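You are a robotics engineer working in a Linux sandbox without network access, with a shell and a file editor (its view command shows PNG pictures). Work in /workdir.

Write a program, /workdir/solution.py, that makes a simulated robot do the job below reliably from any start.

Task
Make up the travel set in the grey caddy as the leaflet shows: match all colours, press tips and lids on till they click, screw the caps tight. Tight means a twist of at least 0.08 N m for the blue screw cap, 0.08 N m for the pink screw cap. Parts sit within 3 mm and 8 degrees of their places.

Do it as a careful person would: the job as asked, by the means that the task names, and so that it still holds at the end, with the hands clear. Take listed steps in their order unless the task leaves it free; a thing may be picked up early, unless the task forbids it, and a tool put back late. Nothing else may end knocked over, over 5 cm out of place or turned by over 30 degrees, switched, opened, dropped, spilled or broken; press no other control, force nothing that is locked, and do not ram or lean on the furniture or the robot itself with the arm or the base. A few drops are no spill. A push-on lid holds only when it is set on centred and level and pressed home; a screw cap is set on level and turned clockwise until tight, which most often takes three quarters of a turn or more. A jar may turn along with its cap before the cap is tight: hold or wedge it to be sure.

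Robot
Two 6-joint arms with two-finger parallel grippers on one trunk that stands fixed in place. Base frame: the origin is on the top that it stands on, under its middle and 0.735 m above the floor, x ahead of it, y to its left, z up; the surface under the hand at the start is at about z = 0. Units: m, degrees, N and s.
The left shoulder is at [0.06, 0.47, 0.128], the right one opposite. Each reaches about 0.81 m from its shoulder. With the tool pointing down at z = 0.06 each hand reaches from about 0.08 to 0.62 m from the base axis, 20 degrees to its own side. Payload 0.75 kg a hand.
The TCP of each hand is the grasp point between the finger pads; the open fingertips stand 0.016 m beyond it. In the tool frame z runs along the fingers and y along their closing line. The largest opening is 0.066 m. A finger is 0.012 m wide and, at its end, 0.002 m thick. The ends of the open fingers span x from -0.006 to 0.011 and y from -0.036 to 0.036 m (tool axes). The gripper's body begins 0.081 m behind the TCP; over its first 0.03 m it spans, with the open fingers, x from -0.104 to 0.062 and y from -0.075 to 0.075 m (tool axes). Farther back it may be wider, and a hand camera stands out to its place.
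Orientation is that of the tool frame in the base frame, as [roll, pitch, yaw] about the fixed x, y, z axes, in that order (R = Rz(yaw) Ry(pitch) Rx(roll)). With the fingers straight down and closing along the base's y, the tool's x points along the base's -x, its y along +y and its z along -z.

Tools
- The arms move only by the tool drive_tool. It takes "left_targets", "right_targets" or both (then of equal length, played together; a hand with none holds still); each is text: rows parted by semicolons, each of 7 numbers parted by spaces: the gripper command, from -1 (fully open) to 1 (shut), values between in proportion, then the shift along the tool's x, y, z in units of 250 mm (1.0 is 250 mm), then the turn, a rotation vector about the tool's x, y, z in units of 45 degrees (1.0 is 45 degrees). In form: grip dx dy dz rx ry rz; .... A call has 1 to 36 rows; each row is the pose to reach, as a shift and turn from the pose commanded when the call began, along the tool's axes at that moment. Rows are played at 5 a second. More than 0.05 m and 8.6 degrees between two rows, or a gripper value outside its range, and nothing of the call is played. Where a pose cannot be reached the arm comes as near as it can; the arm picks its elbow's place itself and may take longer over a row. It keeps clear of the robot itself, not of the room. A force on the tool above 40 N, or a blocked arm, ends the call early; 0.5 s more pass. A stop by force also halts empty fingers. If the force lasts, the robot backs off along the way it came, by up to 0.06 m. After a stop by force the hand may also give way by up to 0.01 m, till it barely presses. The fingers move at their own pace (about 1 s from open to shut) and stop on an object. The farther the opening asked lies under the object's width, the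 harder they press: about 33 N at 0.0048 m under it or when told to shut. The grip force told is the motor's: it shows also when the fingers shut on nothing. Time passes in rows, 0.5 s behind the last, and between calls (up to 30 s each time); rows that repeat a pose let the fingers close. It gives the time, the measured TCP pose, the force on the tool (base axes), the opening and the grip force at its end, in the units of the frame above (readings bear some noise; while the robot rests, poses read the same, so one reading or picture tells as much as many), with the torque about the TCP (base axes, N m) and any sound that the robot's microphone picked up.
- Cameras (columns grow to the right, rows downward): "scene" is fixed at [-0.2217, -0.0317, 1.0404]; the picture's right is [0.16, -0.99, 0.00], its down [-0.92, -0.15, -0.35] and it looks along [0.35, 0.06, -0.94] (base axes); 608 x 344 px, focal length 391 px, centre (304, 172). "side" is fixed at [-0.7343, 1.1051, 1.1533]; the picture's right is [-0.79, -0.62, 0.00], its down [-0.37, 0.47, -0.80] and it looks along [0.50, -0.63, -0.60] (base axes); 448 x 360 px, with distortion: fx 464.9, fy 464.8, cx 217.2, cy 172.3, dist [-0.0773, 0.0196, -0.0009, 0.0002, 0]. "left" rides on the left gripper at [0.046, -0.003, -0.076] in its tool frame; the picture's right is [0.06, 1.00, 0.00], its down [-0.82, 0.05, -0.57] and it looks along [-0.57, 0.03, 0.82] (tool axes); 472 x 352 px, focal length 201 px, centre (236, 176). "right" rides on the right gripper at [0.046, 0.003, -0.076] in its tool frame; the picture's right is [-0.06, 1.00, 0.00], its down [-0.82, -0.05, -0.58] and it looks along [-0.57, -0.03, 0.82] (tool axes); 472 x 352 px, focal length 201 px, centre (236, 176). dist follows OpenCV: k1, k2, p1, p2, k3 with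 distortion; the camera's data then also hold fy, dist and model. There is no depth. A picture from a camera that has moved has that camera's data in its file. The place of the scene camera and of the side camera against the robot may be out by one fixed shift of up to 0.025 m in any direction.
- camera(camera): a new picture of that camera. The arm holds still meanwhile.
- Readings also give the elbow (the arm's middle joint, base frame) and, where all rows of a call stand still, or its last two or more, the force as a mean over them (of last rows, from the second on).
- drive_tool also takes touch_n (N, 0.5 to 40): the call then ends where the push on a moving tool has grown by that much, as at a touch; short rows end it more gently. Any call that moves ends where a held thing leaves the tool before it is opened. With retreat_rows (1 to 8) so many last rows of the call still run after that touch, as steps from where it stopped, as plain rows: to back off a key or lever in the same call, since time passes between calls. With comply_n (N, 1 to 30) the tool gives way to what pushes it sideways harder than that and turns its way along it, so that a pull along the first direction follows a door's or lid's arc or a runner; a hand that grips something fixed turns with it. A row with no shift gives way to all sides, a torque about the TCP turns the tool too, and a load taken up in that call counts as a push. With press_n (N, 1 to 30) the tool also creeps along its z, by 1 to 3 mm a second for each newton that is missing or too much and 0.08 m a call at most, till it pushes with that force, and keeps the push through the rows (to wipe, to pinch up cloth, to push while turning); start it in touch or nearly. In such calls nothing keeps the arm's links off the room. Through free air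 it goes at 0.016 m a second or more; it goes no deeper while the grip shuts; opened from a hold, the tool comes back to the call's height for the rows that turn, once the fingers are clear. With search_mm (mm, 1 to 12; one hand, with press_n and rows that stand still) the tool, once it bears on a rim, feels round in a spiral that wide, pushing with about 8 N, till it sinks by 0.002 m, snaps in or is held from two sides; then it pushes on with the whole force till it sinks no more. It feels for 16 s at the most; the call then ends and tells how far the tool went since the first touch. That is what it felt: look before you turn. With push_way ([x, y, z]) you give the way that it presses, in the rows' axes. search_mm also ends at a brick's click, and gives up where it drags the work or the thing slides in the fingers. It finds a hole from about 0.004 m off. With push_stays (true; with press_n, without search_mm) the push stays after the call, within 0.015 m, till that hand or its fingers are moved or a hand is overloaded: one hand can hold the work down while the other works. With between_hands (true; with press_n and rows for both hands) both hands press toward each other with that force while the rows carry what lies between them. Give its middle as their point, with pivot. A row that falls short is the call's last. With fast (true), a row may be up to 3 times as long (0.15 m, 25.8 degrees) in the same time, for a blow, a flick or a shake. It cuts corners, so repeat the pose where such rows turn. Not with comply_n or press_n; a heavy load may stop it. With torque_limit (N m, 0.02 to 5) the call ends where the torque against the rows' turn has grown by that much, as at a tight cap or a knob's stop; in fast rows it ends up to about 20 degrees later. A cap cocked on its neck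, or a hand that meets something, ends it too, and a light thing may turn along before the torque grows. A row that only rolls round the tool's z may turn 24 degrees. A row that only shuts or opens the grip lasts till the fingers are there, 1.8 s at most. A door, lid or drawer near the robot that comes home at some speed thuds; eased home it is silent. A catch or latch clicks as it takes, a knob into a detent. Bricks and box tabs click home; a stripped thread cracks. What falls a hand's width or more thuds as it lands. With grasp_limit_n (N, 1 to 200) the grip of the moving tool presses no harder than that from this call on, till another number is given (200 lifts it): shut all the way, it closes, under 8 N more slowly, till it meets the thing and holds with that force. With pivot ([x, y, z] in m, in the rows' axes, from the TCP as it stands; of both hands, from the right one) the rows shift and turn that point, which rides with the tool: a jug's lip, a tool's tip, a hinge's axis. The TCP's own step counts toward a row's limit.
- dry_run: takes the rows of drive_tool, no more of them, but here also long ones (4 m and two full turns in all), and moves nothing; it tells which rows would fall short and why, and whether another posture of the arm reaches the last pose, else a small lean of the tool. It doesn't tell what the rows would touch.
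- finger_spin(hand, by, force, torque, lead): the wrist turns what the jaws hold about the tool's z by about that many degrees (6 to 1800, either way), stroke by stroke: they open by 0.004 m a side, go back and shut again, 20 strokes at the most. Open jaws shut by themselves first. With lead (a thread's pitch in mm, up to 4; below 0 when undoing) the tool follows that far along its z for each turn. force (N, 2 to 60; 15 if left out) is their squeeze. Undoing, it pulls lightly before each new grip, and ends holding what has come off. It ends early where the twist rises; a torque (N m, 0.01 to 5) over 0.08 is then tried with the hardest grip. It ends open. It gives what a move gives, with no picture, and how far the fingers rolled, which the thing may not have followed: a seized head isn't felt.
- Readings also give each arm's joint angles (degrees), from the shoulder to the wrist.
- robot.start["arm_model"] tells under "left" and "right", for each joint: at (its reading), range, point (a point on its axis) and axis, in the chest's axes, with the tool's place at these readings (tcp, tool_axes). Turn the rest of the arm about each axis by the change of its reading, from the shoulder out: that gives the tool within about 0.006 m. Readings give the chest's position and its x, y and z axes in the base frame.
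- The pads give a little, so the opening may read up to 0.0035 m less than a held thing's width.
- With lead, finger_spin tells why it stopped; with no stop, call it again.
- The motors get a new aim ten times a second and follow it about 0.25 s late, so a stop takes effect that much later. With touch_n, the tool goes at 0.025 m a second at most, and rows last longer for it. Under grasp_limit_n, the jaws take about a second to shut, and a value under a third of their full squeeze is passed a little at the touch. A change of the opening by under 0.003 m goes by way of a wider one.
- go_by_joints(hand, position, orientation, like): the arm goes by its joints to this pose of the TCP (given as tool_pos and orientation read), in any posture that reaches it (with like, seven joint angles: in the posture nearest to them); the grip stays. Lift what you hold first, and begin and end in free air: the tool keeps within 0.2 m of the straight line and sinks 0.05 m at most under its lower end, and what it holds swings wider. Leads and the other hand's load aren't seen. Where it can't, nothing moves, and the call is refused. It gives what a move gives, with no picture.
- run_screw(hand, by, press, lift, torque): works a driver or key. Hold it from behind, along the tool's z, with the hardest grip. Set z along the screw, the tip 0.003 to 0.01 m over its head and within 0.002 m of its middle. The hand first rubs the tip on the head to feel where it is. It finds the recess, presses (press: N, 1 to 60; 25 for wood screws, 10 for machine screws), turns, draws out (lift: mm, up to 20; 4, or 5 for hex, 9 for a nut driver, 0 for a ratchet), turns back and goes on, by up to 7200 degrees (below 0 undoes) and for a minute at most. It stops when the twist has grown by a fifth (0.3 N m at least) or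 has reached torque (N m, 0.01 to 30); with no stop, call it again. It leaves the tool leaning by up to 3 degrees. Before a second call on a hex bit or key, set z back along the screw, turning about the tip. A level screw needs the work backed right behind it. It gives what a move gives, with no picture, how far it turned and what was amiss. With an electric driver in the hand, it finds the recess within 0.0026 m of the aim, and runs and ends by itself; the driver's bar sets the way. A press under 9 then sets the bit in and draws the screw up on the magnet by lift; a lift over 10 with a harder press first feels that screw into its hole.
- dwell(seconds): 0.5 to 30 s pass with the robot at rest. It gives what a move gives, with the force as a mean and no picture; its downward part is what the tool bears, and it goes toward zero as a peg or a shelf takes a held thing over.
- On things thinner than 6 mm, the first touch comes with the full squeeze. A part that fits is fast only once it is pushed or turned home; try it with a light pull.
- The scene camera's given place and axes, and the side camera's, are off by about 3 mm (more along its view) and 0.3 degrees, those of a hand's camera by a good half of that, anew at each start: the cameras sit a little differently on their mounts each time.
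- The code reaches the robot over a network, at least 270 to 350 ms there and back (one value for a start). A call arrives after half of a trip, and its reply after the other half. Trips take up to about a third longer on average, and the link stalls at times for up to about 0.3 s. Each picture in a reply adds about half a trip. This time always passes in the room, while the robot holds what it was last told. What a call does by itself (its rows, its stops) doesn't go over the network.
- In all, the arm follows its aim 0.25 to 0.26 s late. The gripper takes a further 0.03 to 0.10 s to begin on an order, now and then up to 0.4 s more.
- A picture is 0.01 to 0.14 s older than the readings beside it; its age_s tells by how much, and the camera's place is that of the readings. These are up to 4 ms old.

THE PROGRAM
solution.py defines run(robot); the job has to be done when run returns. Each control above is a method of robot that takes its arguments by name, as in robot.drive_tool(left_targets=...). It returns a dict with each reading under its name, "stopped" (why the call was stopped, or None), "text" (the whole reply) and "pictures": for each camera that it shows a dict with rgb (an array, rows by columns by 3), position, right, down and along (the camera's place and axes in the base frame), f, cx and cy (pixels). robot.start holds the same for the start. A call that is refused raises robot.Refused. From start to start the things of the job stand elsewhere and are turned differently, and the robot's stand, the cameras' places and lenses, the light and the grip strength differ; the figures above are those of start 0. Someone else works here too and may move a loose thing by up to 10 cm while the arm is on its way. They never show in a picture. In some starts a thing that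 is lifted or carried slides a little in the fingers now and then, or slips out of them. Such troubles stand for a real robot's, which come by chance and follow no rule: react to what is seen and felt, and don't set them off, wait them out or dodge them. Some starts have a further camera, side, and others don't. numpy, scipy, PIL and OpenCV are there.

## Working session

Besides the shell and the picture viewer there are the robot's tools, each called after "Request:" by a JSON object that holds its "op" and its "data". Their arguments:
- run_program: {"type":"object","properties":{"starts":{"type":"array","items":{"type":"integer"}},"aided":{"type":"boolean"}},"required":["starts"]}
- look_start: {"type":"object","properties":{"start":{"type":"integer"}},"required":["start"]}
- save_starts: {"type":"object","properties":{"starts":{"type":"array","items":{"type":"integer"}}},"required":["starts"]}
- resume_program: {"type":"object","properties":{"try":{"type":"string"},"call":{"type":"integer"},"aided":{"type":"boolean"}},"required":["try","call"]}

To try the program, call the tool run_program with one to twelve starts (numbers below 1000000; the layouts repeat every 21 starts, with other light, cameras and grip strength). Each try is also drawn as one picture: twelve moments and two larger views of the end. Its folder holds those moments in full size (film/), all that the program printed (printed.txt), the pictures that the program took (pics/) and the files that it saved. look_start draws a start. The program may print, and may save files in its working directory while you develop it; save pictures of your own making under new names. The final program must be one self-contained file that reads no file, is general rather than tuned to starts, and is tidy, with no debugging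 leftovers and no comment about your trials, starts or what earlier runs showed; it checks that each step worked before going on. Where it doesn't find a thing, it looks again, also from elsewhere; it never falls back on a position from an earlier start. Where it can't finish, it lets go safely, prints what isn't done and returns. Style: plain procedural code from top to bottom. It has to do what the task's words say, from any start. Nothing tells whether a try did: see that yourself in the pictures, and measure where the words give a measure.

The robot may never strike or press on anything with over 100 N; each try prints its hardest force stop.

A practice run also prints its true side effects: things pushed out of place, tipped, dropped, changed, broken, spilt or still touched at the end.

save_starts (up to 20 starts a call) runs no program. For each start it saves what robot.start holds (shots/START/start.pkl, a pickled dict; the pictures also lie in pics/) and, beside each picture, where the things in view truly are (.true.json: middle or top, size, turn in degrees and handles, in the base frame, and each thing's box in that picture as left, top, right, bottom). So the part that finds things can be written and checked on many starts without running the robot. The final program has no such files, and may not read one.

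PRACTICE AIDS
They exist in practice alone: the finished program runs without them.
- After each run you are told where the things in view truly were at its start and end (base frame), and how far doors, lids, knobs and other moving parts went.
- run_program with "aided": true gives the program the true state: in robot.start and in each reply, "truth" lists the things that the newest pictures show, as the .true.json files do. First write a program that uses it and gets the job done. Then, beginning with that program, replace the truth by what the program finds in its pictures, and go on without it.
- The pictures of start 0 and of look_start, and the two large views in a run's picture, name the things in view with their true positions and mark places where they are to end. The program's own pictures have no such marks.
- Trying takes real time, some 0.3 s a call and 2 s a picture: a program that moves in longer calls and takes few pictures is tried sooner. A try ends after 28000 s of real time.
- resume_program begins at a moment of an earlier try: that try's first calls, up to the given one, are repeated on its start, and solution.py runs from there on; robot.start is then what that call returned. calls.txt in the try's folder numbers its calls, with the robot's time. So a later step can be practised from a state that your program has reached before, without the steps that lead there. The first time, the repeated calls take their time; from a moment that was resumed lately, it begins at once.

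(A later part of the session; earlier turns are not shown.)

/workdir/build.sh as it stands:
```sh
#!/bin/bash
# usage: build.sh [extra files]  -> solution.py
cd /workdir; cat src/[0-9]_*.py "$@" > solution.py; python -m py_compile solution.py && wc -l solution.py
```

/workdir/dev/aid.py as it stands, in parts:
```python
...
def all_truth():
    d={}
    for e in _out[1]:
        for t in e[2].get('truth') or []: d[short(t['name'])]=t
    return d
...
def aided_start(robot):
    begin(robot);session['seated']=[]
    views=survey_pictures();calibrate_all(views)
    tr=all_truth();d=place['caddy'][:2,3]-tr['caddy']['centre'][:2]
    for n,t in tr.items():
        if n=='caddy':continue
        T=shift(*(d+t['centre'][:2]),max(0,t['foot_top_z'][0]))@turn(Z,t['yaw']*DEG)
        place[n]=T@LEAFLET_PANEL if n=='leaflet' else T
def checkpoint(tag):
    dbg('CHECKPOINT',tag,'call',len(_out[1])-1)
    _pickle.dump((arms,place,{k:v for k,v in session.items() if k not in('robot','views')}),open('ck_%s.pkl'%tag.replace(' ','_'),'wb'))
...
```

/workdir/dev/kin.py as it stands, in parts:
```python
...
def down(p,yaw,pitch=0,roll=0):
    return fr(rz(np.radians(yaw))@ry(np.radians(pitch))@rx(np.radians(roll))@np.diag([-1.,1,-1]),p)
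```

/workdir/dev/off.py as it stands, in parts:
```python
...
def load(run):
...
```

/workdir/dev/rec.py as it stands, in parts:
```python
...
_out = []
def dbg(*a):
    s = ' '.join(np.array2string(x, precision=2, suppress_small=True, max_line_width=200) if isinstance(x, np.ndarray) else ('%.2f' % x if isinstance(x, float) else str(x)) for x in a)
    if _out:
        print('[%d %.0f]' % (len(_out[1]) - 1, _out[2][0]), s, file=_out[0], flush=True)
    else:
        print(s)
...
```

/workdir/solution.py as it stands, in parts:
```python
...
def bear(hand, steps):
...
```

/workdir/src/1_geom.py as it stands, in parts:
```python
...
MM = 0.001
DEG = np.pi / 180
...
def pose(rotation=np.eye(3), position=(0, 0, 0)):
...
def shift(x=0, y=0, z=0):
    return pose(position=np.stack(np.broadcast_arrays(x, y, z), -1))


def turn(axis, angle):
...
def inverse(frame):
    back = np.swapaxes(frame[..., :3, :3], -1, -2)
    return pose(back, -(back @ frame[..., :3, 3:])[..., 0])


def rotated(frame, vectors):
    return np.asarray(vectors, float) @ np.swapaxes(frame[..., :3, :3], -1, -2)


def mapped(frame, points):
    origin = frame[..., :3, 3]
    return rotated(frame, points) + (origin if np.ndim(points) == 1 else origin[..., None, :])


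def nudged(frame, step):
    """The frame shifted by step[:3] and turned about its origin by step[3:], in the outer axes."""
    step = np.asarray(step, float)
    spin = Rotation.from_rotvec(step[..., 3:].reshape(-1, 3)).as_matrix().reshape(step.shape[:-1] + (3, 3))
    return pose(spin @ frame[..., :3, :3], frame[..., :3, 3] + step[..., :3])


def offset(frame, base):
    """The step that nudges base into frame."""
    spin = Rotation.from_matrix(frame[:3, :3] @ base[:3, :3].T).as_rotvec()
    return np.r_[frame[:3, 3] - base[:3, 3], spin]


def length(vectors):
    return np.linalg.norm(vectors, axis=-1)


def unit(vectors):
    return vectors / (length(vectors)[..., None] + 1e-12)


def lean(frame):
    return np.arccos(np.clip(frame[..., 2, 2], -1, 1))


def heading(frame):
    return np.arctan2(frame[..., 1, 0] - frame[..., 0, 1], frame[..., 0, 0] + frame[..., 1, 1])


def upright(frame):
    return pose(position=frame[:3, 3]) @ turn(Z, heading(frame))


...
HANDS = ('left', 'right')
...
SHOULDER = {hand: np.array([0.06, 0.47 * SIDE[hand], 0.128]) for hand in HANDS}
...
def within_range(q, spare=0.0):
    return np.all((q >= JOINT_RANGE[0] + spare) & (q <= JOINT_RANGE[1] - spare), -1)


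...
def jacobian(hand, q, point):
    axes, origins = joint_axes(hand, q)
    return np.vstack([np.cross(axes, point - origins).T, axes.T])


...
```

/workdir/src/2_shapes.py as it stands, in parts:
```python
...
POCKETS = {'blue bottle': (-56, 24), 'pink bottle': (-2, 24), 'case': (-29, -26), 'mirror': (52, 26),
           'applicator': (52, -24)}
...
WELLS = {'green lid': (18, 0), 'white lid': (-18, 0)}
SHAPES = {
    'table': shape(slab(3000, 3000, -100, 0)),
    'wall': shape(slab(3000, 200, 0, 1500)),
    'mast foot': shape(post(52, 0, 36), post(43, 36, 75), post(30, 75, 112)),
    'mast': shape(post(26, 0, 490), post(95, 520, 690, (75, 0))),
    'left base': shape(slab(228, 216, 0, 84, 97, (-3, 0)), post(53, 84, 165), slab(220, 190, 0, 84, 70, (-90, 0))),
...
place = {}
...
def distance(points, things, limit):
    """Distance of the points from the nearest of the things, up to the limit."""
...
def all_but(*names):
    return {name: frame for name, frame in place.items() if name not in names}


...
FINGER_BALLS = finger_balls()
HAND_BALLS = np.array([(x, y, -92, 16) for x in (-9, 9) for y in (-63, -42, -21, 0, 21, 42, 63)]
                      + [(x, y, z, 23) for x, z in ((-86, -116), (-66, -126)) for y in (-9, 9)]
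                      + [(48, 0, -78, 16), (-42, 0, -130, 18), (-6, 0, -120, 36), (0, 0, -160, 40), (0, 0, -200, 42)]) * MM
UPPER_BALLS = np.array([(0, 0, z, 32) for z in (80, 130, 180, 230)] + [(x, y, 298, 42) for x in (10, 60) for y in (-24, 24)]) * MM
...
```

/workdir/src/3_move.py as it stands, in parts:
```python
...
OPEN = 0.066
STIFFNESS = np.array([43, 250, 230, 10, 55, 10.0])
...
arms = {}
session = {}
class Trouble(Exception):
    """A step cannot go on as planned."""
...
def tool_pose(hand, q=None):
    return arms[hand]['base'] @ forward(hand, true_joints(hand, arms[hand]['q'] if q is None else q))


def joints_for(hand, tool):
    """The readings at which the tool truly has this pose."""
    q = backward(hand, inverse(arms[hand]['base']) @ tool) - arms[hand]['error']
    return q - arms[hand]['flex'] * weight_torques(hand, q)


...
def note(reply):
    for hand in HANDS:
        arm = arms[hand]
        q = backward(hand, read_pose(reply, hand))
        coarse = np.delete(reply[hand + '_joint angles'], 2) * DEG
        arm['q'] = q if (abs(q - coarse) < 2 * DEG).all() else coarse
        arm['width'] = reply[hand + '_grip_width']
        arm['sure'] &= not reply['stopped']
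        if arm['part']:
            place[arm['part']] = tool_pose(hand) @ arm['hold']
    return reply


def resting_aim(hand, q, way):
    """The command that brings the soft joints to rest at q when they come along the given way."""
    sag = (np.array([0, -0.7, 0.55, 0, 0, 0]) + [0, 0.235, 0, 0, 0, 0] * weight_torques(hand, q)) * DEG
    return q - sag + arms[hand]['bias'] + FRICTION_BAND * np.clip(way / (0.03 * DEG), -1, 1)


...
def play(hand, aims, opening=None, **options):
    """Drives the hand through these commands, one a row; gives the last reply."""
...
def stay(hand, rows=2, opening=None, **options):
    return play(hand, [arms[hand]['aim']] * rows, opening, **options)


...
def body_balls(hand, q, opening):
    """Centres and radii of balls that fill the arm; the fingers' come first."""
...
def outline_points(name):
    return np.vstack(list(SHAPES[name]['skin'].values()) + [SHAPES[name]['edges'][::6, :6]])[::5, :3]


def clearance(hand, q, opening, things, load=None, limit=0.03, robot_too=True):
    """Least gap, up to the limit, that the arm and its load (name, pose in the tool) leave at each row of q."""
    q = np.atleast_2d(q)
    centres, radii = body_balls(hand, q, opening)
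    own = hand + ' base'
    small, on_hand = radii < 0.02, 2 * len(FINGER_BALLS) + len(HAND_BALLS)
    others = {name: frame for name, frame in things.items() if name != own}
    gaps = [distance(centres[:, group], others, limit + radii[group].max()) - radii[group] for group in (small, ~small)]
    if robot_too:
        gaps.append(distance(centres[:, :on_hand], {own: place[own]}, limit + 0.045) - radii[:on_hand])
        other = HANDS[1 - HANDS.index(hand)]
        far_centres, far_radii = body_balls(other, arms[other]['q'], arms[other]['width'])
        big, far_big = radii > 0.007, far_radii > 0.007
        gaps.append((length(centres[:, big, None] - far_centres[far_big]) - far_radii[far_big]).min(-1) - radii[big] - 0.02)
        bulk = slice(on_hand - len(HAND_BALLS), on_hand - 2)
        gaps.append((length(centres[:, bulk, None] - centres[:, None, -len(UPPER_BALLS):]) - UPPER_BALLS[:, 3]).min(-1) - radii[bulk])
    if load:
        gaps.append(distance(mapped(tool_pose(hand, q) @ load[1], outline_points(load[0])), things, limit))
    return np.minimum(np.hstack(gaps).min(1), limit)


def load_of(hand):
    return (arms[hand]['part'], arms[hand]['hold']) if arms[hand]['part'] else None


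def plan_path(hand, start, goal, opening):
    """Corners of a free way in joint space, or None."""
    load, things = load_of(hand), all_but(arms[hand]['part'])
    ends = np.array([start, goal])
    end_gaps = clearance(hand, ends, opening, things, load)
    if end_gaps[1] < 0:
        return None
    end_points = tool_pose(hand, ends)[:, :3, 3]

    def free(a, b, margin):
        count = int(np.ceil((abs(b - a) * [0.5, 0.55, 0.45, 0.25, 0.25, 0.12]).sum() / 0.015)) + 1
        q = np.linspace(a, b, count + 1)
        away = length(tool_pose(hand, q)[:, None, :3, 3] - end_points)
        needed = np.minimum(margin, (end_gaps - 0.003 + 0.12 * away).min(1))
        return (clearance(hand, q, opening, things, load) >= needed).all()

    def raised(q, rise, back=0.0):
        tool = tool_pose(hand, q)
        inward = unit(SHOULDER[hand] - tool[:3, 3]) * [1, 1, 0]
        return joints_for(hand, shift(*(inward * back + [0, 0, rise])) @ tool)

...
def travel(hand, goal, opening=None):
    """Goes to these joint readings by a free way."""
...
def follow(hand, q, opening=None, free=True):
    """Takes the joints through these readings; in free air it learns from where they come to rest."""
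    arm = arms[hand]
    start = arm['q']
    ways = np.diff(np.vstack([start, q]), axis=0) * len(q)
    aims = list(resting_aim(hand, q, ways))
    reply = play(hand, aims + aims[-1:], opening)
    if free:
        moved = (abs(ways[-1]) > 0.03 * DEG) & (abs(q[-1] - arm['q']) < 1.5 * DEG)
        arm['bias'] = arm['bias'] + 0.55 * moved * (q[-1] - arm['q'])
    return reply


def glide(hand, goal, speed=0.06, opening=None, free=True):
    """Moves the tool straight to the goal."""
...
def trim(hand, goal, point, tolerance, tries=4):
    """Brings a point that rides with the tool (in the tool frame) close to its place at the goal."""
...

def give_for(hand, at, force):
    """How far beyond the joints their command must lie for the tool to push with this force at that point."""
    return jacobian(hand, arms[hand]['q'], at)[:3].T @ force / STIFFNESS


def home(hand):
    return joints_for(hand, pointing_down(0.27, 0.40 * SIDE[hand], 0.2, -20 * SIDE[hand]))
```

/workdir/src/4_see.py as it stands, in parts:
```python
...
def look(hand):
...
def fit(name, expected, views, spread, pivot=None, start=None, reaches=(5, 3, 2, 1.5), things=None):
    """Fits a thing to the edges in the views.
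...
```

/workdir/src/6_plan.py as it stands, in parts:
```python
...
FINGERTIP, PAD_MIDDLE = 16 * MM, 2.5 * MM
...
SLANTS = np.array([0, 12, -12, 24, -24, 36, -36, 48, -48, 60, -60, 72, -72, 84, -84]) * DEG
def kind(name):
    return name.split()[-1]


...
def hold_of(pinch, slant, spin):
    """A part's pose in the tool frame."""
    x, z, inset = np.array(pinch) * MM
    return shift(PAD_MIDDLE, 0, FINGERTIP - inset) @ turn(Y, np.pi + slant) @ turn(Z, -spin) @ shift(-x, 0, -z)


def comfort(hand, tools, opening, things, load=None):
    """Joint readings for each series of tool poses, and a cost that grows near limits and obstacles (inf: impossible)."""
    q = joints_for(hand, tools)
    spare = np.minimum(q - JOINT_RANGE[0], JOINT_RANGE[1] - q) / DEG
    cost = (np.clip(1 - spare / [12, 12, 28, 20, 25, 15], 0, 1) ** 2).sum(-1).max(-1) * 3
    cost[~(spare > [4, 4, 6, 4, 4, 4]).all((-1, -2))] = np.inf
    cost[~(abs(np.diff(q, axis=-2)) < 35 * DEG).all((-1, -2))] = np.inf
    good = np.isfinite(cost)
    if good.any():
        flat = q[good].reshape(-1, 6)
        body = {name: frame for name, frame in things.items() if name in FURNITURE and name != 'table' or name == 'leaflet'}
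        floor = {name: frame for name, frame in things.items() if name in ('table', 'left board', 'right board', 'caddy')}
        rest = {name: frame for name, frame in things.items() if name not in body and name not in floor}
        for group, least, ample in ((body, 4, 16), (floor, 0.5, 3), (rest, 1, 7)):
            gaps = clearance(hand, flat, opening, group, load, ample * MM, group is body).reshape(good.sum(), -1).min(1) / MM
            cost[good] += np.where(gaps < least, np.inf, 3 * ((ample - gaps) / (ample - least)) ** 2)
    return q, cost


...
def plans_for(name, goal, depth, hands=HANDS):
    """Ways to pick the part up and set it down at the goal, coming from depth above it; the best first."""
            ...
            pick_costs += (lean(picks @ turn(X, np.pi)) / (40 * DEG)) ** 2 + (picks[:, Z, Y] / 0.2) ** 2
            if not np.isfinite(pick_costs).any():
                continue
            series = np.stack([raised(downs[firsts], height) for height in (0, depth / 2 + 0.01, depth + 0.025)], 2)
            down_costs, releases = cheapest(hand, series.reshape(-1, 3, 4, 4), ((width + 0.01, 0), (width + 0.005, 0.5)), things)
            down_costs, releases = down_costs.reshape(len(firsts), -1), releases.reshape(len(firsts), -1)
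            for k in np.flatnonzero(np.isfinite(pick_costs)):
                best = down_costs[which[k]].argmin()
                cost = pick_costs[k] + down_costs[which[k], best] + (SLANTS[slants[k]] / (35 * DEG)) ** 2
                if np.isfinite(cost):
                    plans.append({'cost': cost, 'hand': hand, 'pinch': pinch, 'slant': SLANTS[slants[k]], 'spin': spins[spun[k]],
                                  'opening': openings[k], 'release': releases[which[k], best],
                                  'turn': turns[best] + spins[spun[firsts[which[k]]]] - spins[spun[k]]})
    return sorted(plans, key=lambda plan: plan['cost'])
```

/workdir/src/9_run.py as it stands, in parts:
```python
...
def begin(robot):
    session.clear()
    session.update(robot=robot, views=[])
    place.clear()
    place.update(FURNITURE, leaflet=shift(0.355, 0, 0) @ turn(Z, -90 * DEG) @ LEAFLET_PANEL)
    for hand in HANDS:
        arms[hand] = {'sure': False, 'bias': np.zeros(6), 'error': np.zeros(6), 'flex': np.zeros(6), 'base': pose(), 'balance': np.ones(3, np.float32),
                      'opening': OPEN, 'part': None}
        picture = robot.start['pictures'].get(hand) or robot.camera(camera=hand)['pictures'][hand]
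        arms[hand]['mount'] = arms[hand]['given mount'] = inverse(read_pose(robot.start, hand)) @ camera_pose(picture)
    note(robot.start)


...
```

View /workdir/v/a.png

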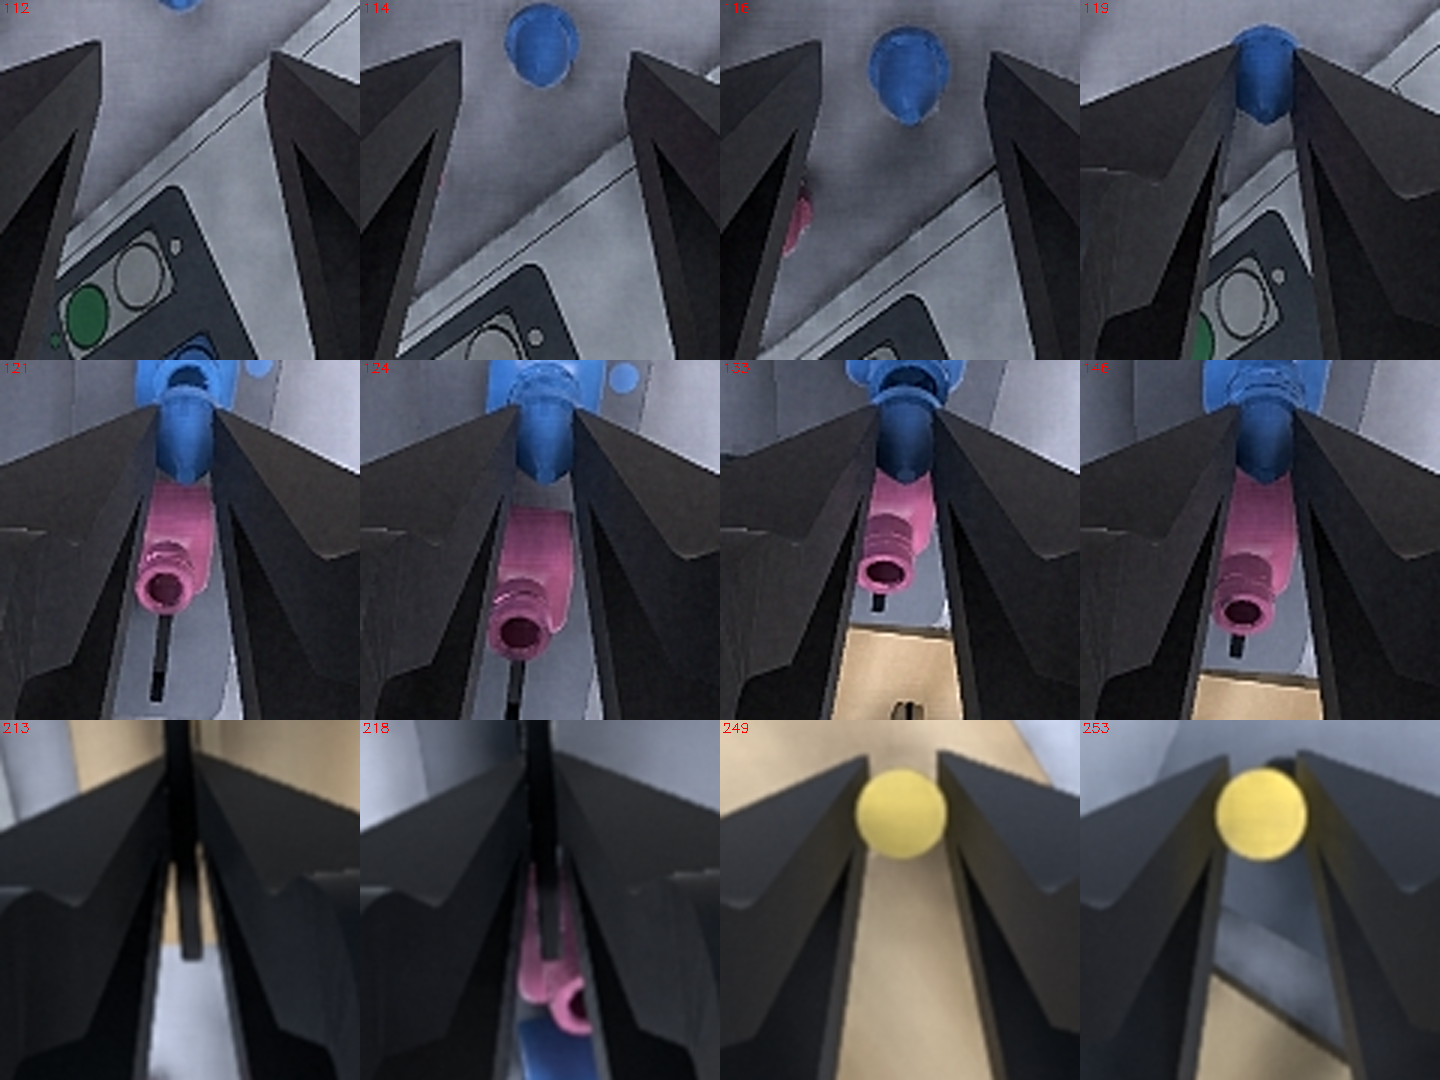

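```bash
cd /workdir && python - <<'E'
s=open('src/3_move.py').read()
a=s.index('def clearance');b=s.index('def load_of')
s=s[:a]+'''def other_hand(hand):
    return HANDS[1 - HANDS.index(hand)]


def clearance(hand, q, opening, things, load=None, limit=0.03, other_q=None):
    """Least gap, up to the limit, that the arm and its load (name, pose in the tool) leave at each row of q.

    Given the other arm's joints, the robot itself counts too.
    """
    q = np.atleast_2d(q)
    centres, radii = body_balls(hand, q, opening)
    own = hand + ' base'
    small, on_hand = radii < 0.02, 2 * len(FINGER_BALLS) + len(HAND_BALLS)
    others = {name: frame for name, frame in things.items() if name != own}
    gaps = [distance(centres[:, group], others, limit + radii[group].max()) - radii[group] for group in (small, ~small)]
    if other_q is not None:
        gaps.append(distance(centres[:, :on_hand], {own: place[own]}, limit + 0.045) - radii[:on_hand])
        far_centres, far_radii = body_balls(other_hand(hand), other_q, OPEN)
        big, far_big = radii > 0.007, far_radii > 0.007
        gaps.append((length(centres[:, big, None] - far_centres[far_big]) - far_radii[far_big]).min(-1) - radii[big] - 0.02)
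        bulk = slice(on_hand - len(HAND_BALLS), on_hand - 2)
        gaps.append((length(centres[:, bulk, None] - centres[:, None, -len(UPPER_BALLS):]) - UPPER_BALLS[:, 3]).min(-1) - radii[bulk])
    if load:
        gaps.append(distance(mapped(tool_pose(hand, q) @ load[1], outline_points(load[0])), things, limit))
    return np.minimum(np.hstack(gaps).min(1), limit)


'''+s[b:]
s=s.replace("""    load, things = load_of(hand), all_but(arms[hand]['part'])
""","""    load, things, other_q = load_of(hand), all_but(arms[hand]['part']), arms[other_hand(hand)]['q']
""").replace("end_gaps = clearance(hand, ends, opening, things, load)","end_gaps = clearance(hand, ends, opening, things, load, other_q=other_q)").replace("clearance(hand, q, opening, things, load) >= needed","clearance(hand, q, opening, things, load, other_q=other_q) >= needed")
s=s.replace("""    reply = play(hand, aims + aims[-1:], opening)
    if free:""","""    arm['target'] = q[-1]
    reply = play(hand, aims + aims[-1:], opening)
    if free:""")
a=s.index('def give_for');b=s.index('def home')
s=s[:a]+'''def bear(hand, frame, force, rows, **options):
    """Takes the held part toward this pose, and so far beyond that it pushes there with the force; gives the push felt."""
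    arm = arms[hand]
    q = joints_for(hand, frame @ inverse(arm['hold']))
    q = q + jacobian(hand, arm['q'], frame[:3, 3])[:3].T @ force / STIFFNESS
    aims = resting_aim(hand, np.linspace(arm['target'], q, rows + 1)[[*range(1, rows + 1), rows]], 3 * (q - arm['target']) / rows)
    arm['target'] = q
    return play(hand, aims, **options)[hand + '_ft_force'][Z]


'''+s[b:]
s=s.replace("""        if arm['part']:
            place[arm['part']] = tool_pose(hand) @ arm['hold']
    return reply""","""        if arm['part']:
            place[arm['part']] = tool_pose(hand) @ arm['hold']
    session['heard'] += [line for line in reply['text'].splitlines() if line.startswith('heard')]
    return reply""")
open('src/3_move.py','w').write(s)
s=open('src/6_plan.py').read()
s=s.replace("""        for group, least, ample in ((body, 4, 16), (floor, 0.5, 3), (rest, 1, 7)):
            gaps = clearance(hand, flat, opening, group, load, ample * MM, group is body)""","""        for group, least, ample, other_q in ((body, 4, 16, home(other_hand(hand))), (floor, 0.5, 3, None), (rest, 1, 7, None)):
            gaps = clearance(hand, flat, opening, group, load, ample * MM, other_q)""")
s=s.replace("(SLANTS[slants[k]] / (35 * DEG)) ** 2","((SLANTS[slants[k]] - 4 * DEG) / (35 * DEG)) ** 2")
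open('src/6_plan.py','w').write(s)
s=open('src/9_run.py').read()
s=s.replace("session.update(robot=robot, views=[])","session.update(robot=robot, views=[], heard=[], seated=[])")
open('src/9_run.py','w').write(s)
E
cat > src/7_handle.py <<'E'


# ---------------------------------------------------------------- keeping track

# Per part: what it goes into or onto, where it sits there, and how far that lies under the mouth.
SEATS = {'blue bottle': ('caddy', (*POCKETS['blue bottle'], 8), 20), 'pink bottle': ('caddy', (*POCKETS['pink bottle'], 8), 20),
         'blue tip': ('blue bottle', (0, 0, 59), 7), 'pink tip': ('pink bottle', (0, 0, 59), 7),
         'blue cap': ('blue bottle', (0, 0, 55), 11), 'pink cap': ('pink bottle', (0, 0, 55), 11),
         'case': ('caddy', (*POCKETS['case'], 20), 8),
         'green lid': ('case', (*WELLS['green lid'], 9), 8), 'white lid': ('case', (*WELLS['white lid'], 9), 8),
         'mirror': ('caddy', (*POCKETS['mirror'], 10), 18), 'applicator': ('caddy', (*POCKETS['applicator'], 8), 20)}


def seat_of(name):
    host, spot, _ = SEATS[name]
    return place[host] @ shift(*np.array(spot) * MM)


def centre_of(name, frame):
    return pose(position=mapped(frame, SHAPES[name]['centre']))


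def move_with_riders(name, frame):
    for rider in session['seated']:
        if SEATS[rider][0] == name:
            move_with_riders(rider, frame @ inverse(place[name]) @ place[rider])
    place[name] = nudged(pose(Rotation.from_matrix(frame[:3, :3]).as_matrix(), frame[:3, 3]), np.zeros(6))


def refit_caddy(view):
    level = upright(place['caddy'])
    level[Z, 3] = 0
    found = fit('caddy', level, [view], (3, 3, 1, 0.4, 0.4, 2), start=place['caddy'], reaches=(8, 5, 3, 2, 1.5))
    dbg('  caddy', found['share'], found['count'], found['move'])
    if found['share'] > 0.6 and found['count'] > 40:
        move_with_riders('caddy', found['pose'])


def refit_seated(name, view):
    """Finds where a seated part stands within the play of its pocket."""
    seat = seat_of(name)
    seat = seat @ turn(Z, np.round(heading(inverse(seat) @ place[name]) / (90 * DEG)) * 90 * DEG)
    found = fit(name, seat, [view], (0.25, 0.25, 0.1, 0.5, 0.5, 0.5), reaches=(4, 3, 2, 1.5))
    dbg('  seated', name, found['share'], found['count'], found['move'])
    move_with_riders(name, found['pose'])


def refit_loose(name, expected, views):
    """Fits a loose part; one that is found to stand upright is taken to do so exactly."""
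    found = fit(name, expected, views, (4, 4, 1, 3, 3, 5), centre_of(name, expected), reaches=(10, 7, 5, 3, 2, 1.5))
    if lean(found['pose']) < (12 if kind(name) in ('tip', 'mirror', 'applicator') else 3.5) * DEG:
        level = upright(found['pose'])
        level[Z, 3] = expected[Z, 3]
        found = fit(name, level, views, (2, 2, 0.6, 0.25, 0.25, 3), reaches=(3, 2, 1.5))
    dbg('  loose', name, found['share'], found['count'], offset(found['pose'], expected) / [MM, MM, MM, DEG, DEG, DEG])
    return found


def refit_held(hand, view):
    """Notices where the part has slid in the fingers."""
    arm = arms[hand]
    name, expected = arm['part'], view['tool'] @ arm['hold']
    pivot = view['tool'] @ shift(PAD_MIDDLE, 0, 0.011)
    firm = fit(name, expected, [view], (0.3, 0.2, 0.1, 0.1, 0.2, 0.3), pivot, reaches=(2, 1.5))
    slid = fit(name, expected, [view], (2, 0.2, 3, 0.2, 4, 2), pivot, reaches=(9, 6, 4, 3, 2, 1.5))
    dbg('  held', name, firm['share'], firm['count'], firm['move'], 'or', slid['count'], slid['move'])
    if slid['count'] > 1.2 * firm['count'] + 6:
        dbg('  SLID')
        place[name] = slid['pose']
        arm['hold'] = inverse(view['tool']) @ slid['pose']


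# ---------------------------------------------------------------- handling parts

# Per kind of part, on its way in: its tilt, how far its low edge starts short of the wall, and how far that edge stands out.
ENTRIES = {'bottle': (9, 2.2, 16), 'tip': (13, 1.6, 4.2), 'cap': (5, -1.2, 11), 'case': (7, 2.5, 33), 'lid': (7, -2, 14.5),
           'mirror': (13, 2, 18.4), 'applicator': (12, 2, 5.9)}
UP = np.array([0, 0, 1.0])


def grasp_pose(name, plan):
    return place[name] @ inverse(hold_of(plan['pinch'], plan['slant'], plan['spin']))


def between_pads(name, hold, plan):
    """A part's pose in the tool once the pads have squared it up."""
    pinch = np.array([plan['pinch'][0], 0, plan['pinch'][1]]) * MM
    own = rotated(inverse(hold), [0, 1, 0]) * [1, 1, 0]
    if kind(name) in ('bottle', 'mirror'):
        own = np.round(own)
    twist = np.cross(rotated(hold, unit(own)), [0, 1, 0])
    return nudged(hold @ shift(*pinch), np.r_[0, -mapped(hold, pinch)[Y], 0, twist]) @ shift(*-pinch)


def pick(name, plan):
    hand, expected = plan['hand'], place[name]
    arm = arms[hand]
    travel(hand, joints_for(hand, grasp_pose(name, plan) @ shift(z=-0.045)), plan['opening'])
    views = []
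    for back in (0.018, 0):
        views.append(look(hand))
        place[name] = refit_loose(name, expected, views)['pose']
        glide(hand, grasp_pose(name, plan) @ shift(z=-back))
    trim(hand, grasp_pose(name, plan), [PAD_MIDDLE, 0, 0.012], 0.9 * MM, 3)
    views.append(look(hand))
    place[name] = refit_loose(name, expected, views)['pose']
    stay(hand, 1, 0.0)
    dbg('  gripped', arm['width'] / MM)
    arm.update(part=name, hold=between_pads(name, inverse(tool_pose(hand)) @ place[name], plan))
    dbg('  hold', offset(arm['hold'], hold_of(plan['pinch'], plan['slant'], plan['spin'])) / [MM, MM, MM, DEG, DEG, DEG])
    glide(hand, raised(tool_pose(hand), 0.03))
    refit_held(hand, look(hand))


def sight_seat(hand):
    view = look(hand)
    refit_caddy(view)
    host = SEATS[arms[hand]['part']][0]
    if host != 'caddy':
        refit_seated(host, view)
    refit_held(hand, view)


def mouth_of(name, plan):
    return seat_of(name) @ shift(z=SEATS[name][2] * MM) @ turn(Z, plan['turn'])


def leaning(mouth, way, back, height, tilt):
    return nudged(mouth, np.r_[height * UP - back * way, tilt * np.cross(UP, way)])


def ways_in(name, plan):
    """Directions in which the part may lean on its way in, the best first; the arm is stiffest along its own length."""
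    hand, mouth = plan['hand'], mouth_of(name, plan)
    tilt, back, _ = np.array(ENTRIES[kind(name)]) * [DEG, MM, MM]
    outward = unit((mouth[:3, 3] - SHOULDER[hand]) * [1, 1, 0])
    if kind(name) in ('bottle', 'case', 'mirror'):
        ways = rotated(turn(Z, np.arange(45, 360, 90) * DEG), mouth[:3, 0])
    else:
        ways = rotated(turn(Z, np.arange(0, 360, 30) * DEG), outward)
    tools = np.array([[leaning(mouth, way, back, height, tilt) for height in (0.001, 0.02)] for way in ways]) @ inverse(arms[hand]['hold'])
    costs = comfort(hand, tools, arms[hand]['width'], all_but(name))[1] + 2 * (1 - abs(ways @ outward)) - 0.3 * ways @ outward * np.sign(back)
    return ways[np.argsort(costs)[:np.isfinite(costs).sum()]], outward


def insert(name, plan):
    """Dips the part's low edge into the mouth, slides it to the wall, and straightens it on the way down."""
    hand = plan['hand']
    arm = arms[hand]
    tilt, back, reach = np.array(ENTRIES[kind(name)]) * [DEG, MM, MM]
    ways, outward = ways_in(name, plan)

    def hover(height):
        return leaning(mouth_of(name, plan), way, back, reach * np.sin(tilt) + height, tilt) @ inverse(arm['hold'])

    def sunk():
        return mouth_of(name, plan)[Z, 3] - place[name][Z, 3]

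    def rel():
        o=offset(place[name],mouth_of(name,plan));A=np.array([way,np.cross(UP,way),[0,0,1]]);return np.r_[A@o[:3]/MM,A@o[3:]/DEG]

    way = ways[0]
    dbg('  way', way, outward)
    travel(hand, joints_for(hand, hover(0.035 if kind(name) == 'cap' else 0.022)))
    sight_seat(hand)
    if kind(name) == 'cap':
        trim(hand, hover(0.021), arm['hold'][:3, 3], 1.2 * MM)
    for attempt in range(5):
        way = ways[attempt // 2 % len(ways)]
        glide(hand, hover(0.005), 0.04)
        sight_seat(hand)
        trim(hand, hover(0.004 if kind(name) == 'cap' else 0.003), arm['hold'][:3, 3], 0.9 * MM)
        dbg('  hover', rel())
        mouth, slide = mouth_of(name, plan), way * np.sign(back)
        push = slide + 1.2 * outward * (slide @ outward)
        for level in np.array([0, -1.5, -3]) * MM:
            felt = bear(hand, leaning(mouth, way, back, level, tilt), -2 * UP, 2 if level else 3)
            dbg('  dip', rel(), felt)
            if felt > 2.4:
                break
        touched = sunk()
        felt = bear(hand, leaning(mouth, way, 0, level, tilt), push - 2 * UP, 4)
        dbg('  slide', rel(), felt)
        felt = bear(hand, raised(mouth, level - 0.001), push - 2.5 * UP, 5)
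        dbg('  straight', rel(), felt)
        felt = bear(hand, raised(mouth, -0.005), 0.2 * push - UP, 3)
        dbg('  sink', rel(), felt)
        if sunk() > 4.5 * MM or sunk() > max(2.5 * MM, touched + 1.5 * MM):
            break
        glide(hand, raised(tool_pose(hand), 0.005))
    else:
        raise Trouble('the %s does not go in' % name)
    return rel


def let_go(hand, opening):
    arm = arms[hand]
    follow(hand, arm['q'][None], free=False)
    stay(hand, 1, opening)
    arm['part'] = None
    glide(hand, raised(tool_pose(hand), 0.04))
E
cat > dev/x1.py <<'E'

def screw_test(name,plan,rel):
    hand=plan['hand'];arm=arms[hand]
    for k in range(14):
        z=rel()[2]*MM;M=mouth_of(name,plan)
        now=heading(inverse(M)@place[name])
        goal=raised(M,z)@turn(Z,now-30*DEG)
        q=joints_for(hand,goal@inverse(arm['hold']))
        if not within_range(q,5*DEG) or clearance(hand,q,0.023,all_but(name,SEATS[name][0],name.replace('cap','tip')),None,0.02,home(other_hand(hand)))[0]<0.002:
            dbg('  regrip',q/DEG);follow(hand,arm['q'][None],free=False);stay(hand,1,0.034);arm['part']=None
            for j in range(3): glide(hand,place[name]@turn(Z,60*DEG*(j+1))@inverse(arm['hold']))
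            place[name]=place[name]@turn(Z,180*DEG);stay(hand,1,0.0);arm['part']=name;continue
        f=bear(hand,goal,-6*UP,5);r=_out[1][-1][2]
        dbg('  turned',k,rel()[:3],'q6',arm['q'][5]/DEG,'lag',(arm['aim']-arm['q'])[[0,3,5]]/DEG,f,r[hand+'_torque'],arm['width']/MM)
    sight_seat(hand)
def do(name):
    plans=plans_for(name,seat_of(name),SEATS[name][2]*MM)
    if not plans: dbg('NO PLAN',name);return False
    plan=plans[0];dbg(name,{k:(round(float(v),2) if isinstance(v,float) else v) for k,v in plan.items()});hand=plan['hand'];other=other_hand(hand);arm=arms[hand]
    if length(tool_pose(other)[:3,3]-tool_pose(other,home(other))[:3,3])>0.05: travel(other,home(other))
    pick(name,plan);session['heard']=[]
    rel=insert(name,plan);checkpoint('in '+name)
    h=rel()[2]*MM
    while h>-0.03:
        h-=0.003;f=bear(hand,raised(mouth_of(name,plan),h),[0,0,0],2);dbg('  down',h/MM,rel(),f)
        if f>5 or session['heard']: break
    if kind(name) in('tip','lid'):
        for F in(8,12,16,20):
            if session['heard']: break
            f=bear(hand,raised(mouth_of(name,plan),rel()[2]*MM),[0,0,-F],3);dbg('  press',F,rel(),f)
    if kind(name)=='cap': checkpoint('on '+name);screw_test(name,plan,rel)
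    let_go(hand,plan['release']);session['seated'].append(name);v=look(hand);refit_caddy(v);refit_seated(name,v);dbg('  truth',all_truth()[name]['foot_top_z'])
    checkpoint(name)
def experiment(robot):
    aided_start(robot);checkpoint('survey')
    for name in('blue bottle','blue tip','blue cap','case','green lid','white lid','mirror','applicator'):
        do(name)
E
./build.sh dev/rec.py dev/aid.py dev/x1.py
```

```text
1324 solution.py
```

Request:
{"op": "run_program", "data": {"starts": [1,2,8], "aided": true}}

```text
start 1: the program ran to its end; ended at 208 s after 142 calls; force stops 0; side effects: ts blue cap is still touched; picture: runs/015_start1/film.png
truly, at the start (base frame, m): travel caddy middle [0.14, -0.04, 0.014], turned -90.0 degrees; blue dropper bottle middle [0.23, 0.122, 0.041], turned 160.0 degrees; pink dropper bottle middle [-0.036, 0.183, 0.033], turned -28.0 degrees; flat lens case middle [0.023, -0.208, 0.012], turned -138.0 degrees; pocket mirror middle [0.214, -0.271, 0.037], turned -79.0 degrees; lens applicator middle [0.205, 0.175, 0.038], turned -90.0 degrees; blue dropper tip middle [0.168, 0.222, 0.02], turned -150.0 degrees; blue screw cap middle [0.173, 0.102, 0.024], turned 53.0 degrees; pink dropper tip middle [0.05, 0.331, 0.012], turned 135.0 degrees; pink screw cap middle [0.211, 0.254, 0.024], turned -35.0 degrees; white press lid middle [-0.004, -0.35, 0.006], turned 178.0 degrees; green press lid middle [0.237, 0.002, 0.006], turned 152.0 degrees; travel set leaflet middle [0.382, -0.03, 0.133], turned -91.0 degrees; first travel set parts board middle [0.14, 0.175, 0.01], turned -90.0 degrees; second travel set parts board middle [0.149, -0.284, 0.011], turned -79.0 degrees
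truly, at the end (base frame, m): travel caddy middle [0.141, -0.04, 0.014], turned -90.0 degrees; blue dropper bottle middle [0.165, 0.016, 0.041], turned -93.0 degrees; pink dropper bottle middle [-0.036, 0.183, 0.033], turned -28.0 degrees; flat lens case middle [0.023, -0.208, 0.012], turned -138.0 degrees; pocket mirror middle [0.214, -0.271, 0.037], turned -79.0 degrees; lens applicator middle [0.205, 0.175, 0.038], turned -90.0 degrees; blue dropper tip middle [0.165, 0.017, 0.079], turned -94.0 degrees; blue screw cap middle [0.165, 0.017, 0.083], turned 123.0 degrees; pink dropper tip middle [0.05, 0.331, 0.012], turned 135.0 degrees; pink screw cap middle [0.211, 0.254, 0.024], turned -35.0 degrees; white press lid middle [-0.004, -0.35, 0.006], turned 178.0 degrees; green press lid middle [0.237, 0.002, 0.006], turned 152.0 degrees; first travel set parts board middle [0.14, 0.175, 0.01], turned -90.0 degrees; travel set leaflet middle [0.382, -0.03, 0.133], turned -91.0 degrees; second travel set parts board middle [0.149, -0.284, 0.011], turned -79.0 degrees
ne 433, in play
    reply = note(session['robot'].drive_tool(**{hand + '_targets': as_rows(hand, arm['aim'], batch, arm['opening'])}, **options))
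                 ~~~~~~~~~~~~~~~~~~~~~~~~~~~^^^^^^^^^^^^^^^^^^^^^^^^^^^^^^^^^^^^^^^^^^^^^^^^^^^^^^^^^^^^^^^^^^^^^^^^^^^^^^^^^^^^
  File "solution.py", line 1240, in call
    r = getattr(s.r, name)(**k)
           ~~~~~~~~~~~~^^
Refused: row 1 steps farther than a row can; nothing moved

start 2: the program ran to its end; ended at 513 s after 331 calls; force stops 0; side effects: none; picture: runs/015_start2/film.png
truly, at the start (base frame, m): travel caddy middle [0.137, -0.044, 0.014], turned -84.0 degrees; blue dropper bottle middle [0.137, 0.098, 0.041], turned 47.0 degrees; pink dropper bottle middle [0.043, 0.226, 0.041], turned 75.0 degrees; flat lens case middle [0.256, -0.341, 0.009], turned -110.0 degrees; pocket mirror middle [0.206, -0.245, 0.037], turned -90.0 degrees; lens applicator middle [0.205, 0.175, 0.038], turned -90.0 degrees; blue dropper tip middle [0.23, -0.038, 0.012], turned -80.0 degrees; blue screw cap middle [0.223, 0.237, 0.024], turned 46.0 degrees; pink dropper tip middle [0.231, -0.083, 0.012], turned -170.0 degrees; pink screw cap middle [0.118, 0.209, 0.024], turned 149.0 degrees; white press lid middle [-0.011, -0.106, 0.006], turned -77.0 degrees; green press lid middle [-0.031, -0.173, 0.006], turned 129.0 degrees; travel set leaflet middle [0.359, -0.035, 0.133], turned -90.0 degrees; first travel set parts board middle [0.14, 0.175, 0.01], turned -90.0 degrees; second travel set parts board middle [0.14, -0.245, 0.011], turned -90.0 degrees
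truly, at the end (base frame, m): travel caddy middle [0.133, -0.047, 0.014], turned -81.0 degrees; blue dropper bottle middle [0.148, 0.012, 0.041], turned -81.0 degrees; pink dropper bottle middle [0.041, 0.226, 0.041], turned 75.0 degrees; flat lens case middle [0.103, -0.022, 0.031], turned -81.0 degrees; pocket mirror middle [0.166, -0.095, 0.039], turned -82.0 degrees; lens applicator middle [0.117, -0.103, 0.038], turned -74.0 degrees; blue dropper tip middle [0.148, 0.012, 0.079], turned -110.0 degrees; blue screw cap middle [0.148, 0.012, 0.082], turned -63.0 degrees; pink dropper tip middle [0.231, -0.083, 0.012], turned -170.0 degrees; pink screw cap middle [0.116, 0.21, 0.024], turned 150.0 degrees; white press lid middle [0.1, -0.004, 0.037], turned 30.0 degrees; green press lid middle [0.106, -0.04, 0.037], turned -33.0 degrees; second travel set parts board middle [0.139, -0.245, 0.011], turned -90.0 degrees; travel set leaflet middle [0.359, -0.035, 0.133], turned -90.0 degrees; first travel set parts board middle [0.138, 0.176, 0.01], turned -90.0 degrees

start 8: the program ran to its end; ended at 267 s after 178 calls; force stops 0; side effects: ts blue cap is still touched; picture: runs/015_start8/film.png
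truly, at the start (base frame, m): travel caddy middle [0.165, -0.034, 0.014], turned 78.0 degrees; blue dropper bottle middle [0.042, 0.161, 0.041], turned -6.0 degrees; pink dropper bottle middle [0.094, 0.196, 0.041], turned -93.0 degrees; flat lens case middle [0.213, -0.174, 0.017], turned -19.0 degrees; pocket mirror middle [0.206, -0.245, 0.037], turned -90.0 degrees; lens applicator middle [0.205, 0.175, 0.038], turned -90.0 degrees; blue dropper tip middle [0.006, -0.121, 0.012], turned 175.0 degrees; blue screw cap middle [0.17, 0.307, 0.016], turned 141.0 degrees; pink dropper tip middle [0.189, 0.089, 0.02], turned -78.0 degrees; pink screw cap middle [0.189, 0.395, 0.016], turned -146.0 degrees; white press lid middle [-0.006, -0.192, 0.006], turned 25.0 degrees; green press lid middle [0.101, -0.305, 0.014], turned 57.0 degrees; travel set leaflet middle [0.383, 0.014, 0.133], turned -86.0 degrees; first travel set parts board middle [0.14, 0.175, 0.01], turned -90.0 degrees; second travel set parts board middle [0.14, -0.245, 0.011], turned -90.0 degrees
truly, at the end (base frame, m): travel caddy middle [0.166, -0.038, 0.014], turned 81.0 degrees; blue dropper bottle middle [0.133, -0.088, 0.05], turned 171.0 degrees; pink dropper bottle middle [0.094, 0.196, 0.041], turned -93.0 degrees; flat lens case middle [0.213, -0.174, 0.017], turned -19.0 degrees; pocket mirror middle [0.206, -0.245, 0.037], turned -90.0 degrees; lens applicator middle [0.205, 0.175, 0.038], turned -90.0 degrees; blue dropper tip middle [0.133, -0.087, 0.088], turned 169.0 degrees; blue screw cap middle [0.132, -0.087, 0.093], turned -163.0 degrees; pink dropper tip middle [0.189, 0.089, 0.02], turned -78.0 degrees; pink screw cap middle [0.189, 0.395, 0.016], turned -146.0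 degrees; white press lid middle [-0.006, -0.192, 0.006], turned 25.0 degrees; green press lid middle [0.101, -0.305, 0.014], turned 57.0 degrees; second travel set parts board middle [0.14, -0.245, 0.011], turned -90.0 degrees; travel set leaflet middle [0.383, 0.014, 0.133], turned -86.0 degrees; first travel set parts board middle [0.14, 0.175, 0.01], turned -90.0 degrees
Traceback (most recent call last):
  File "solution.py", line 1255, in run
    (globals().get('experiment') or _job)(_Rec(robot))
    ~~~~~~~~~~~~~~~~~~~~~~~~~~~~~~~~~~~~~^^^^^^^^^^^^^
  File "solution.py", line 1324, in experiment
    do(name)
    ~~^^^^^^
  File "solution.py", line 1309, in do
    rel=insert(name,plan);checkpoint('in '+name)
  File "solution.py", line 1168, in insert
    raise Trouble('the %s does not go in' % name)
<run_path>.Trouble: the blue cap does not go in
```

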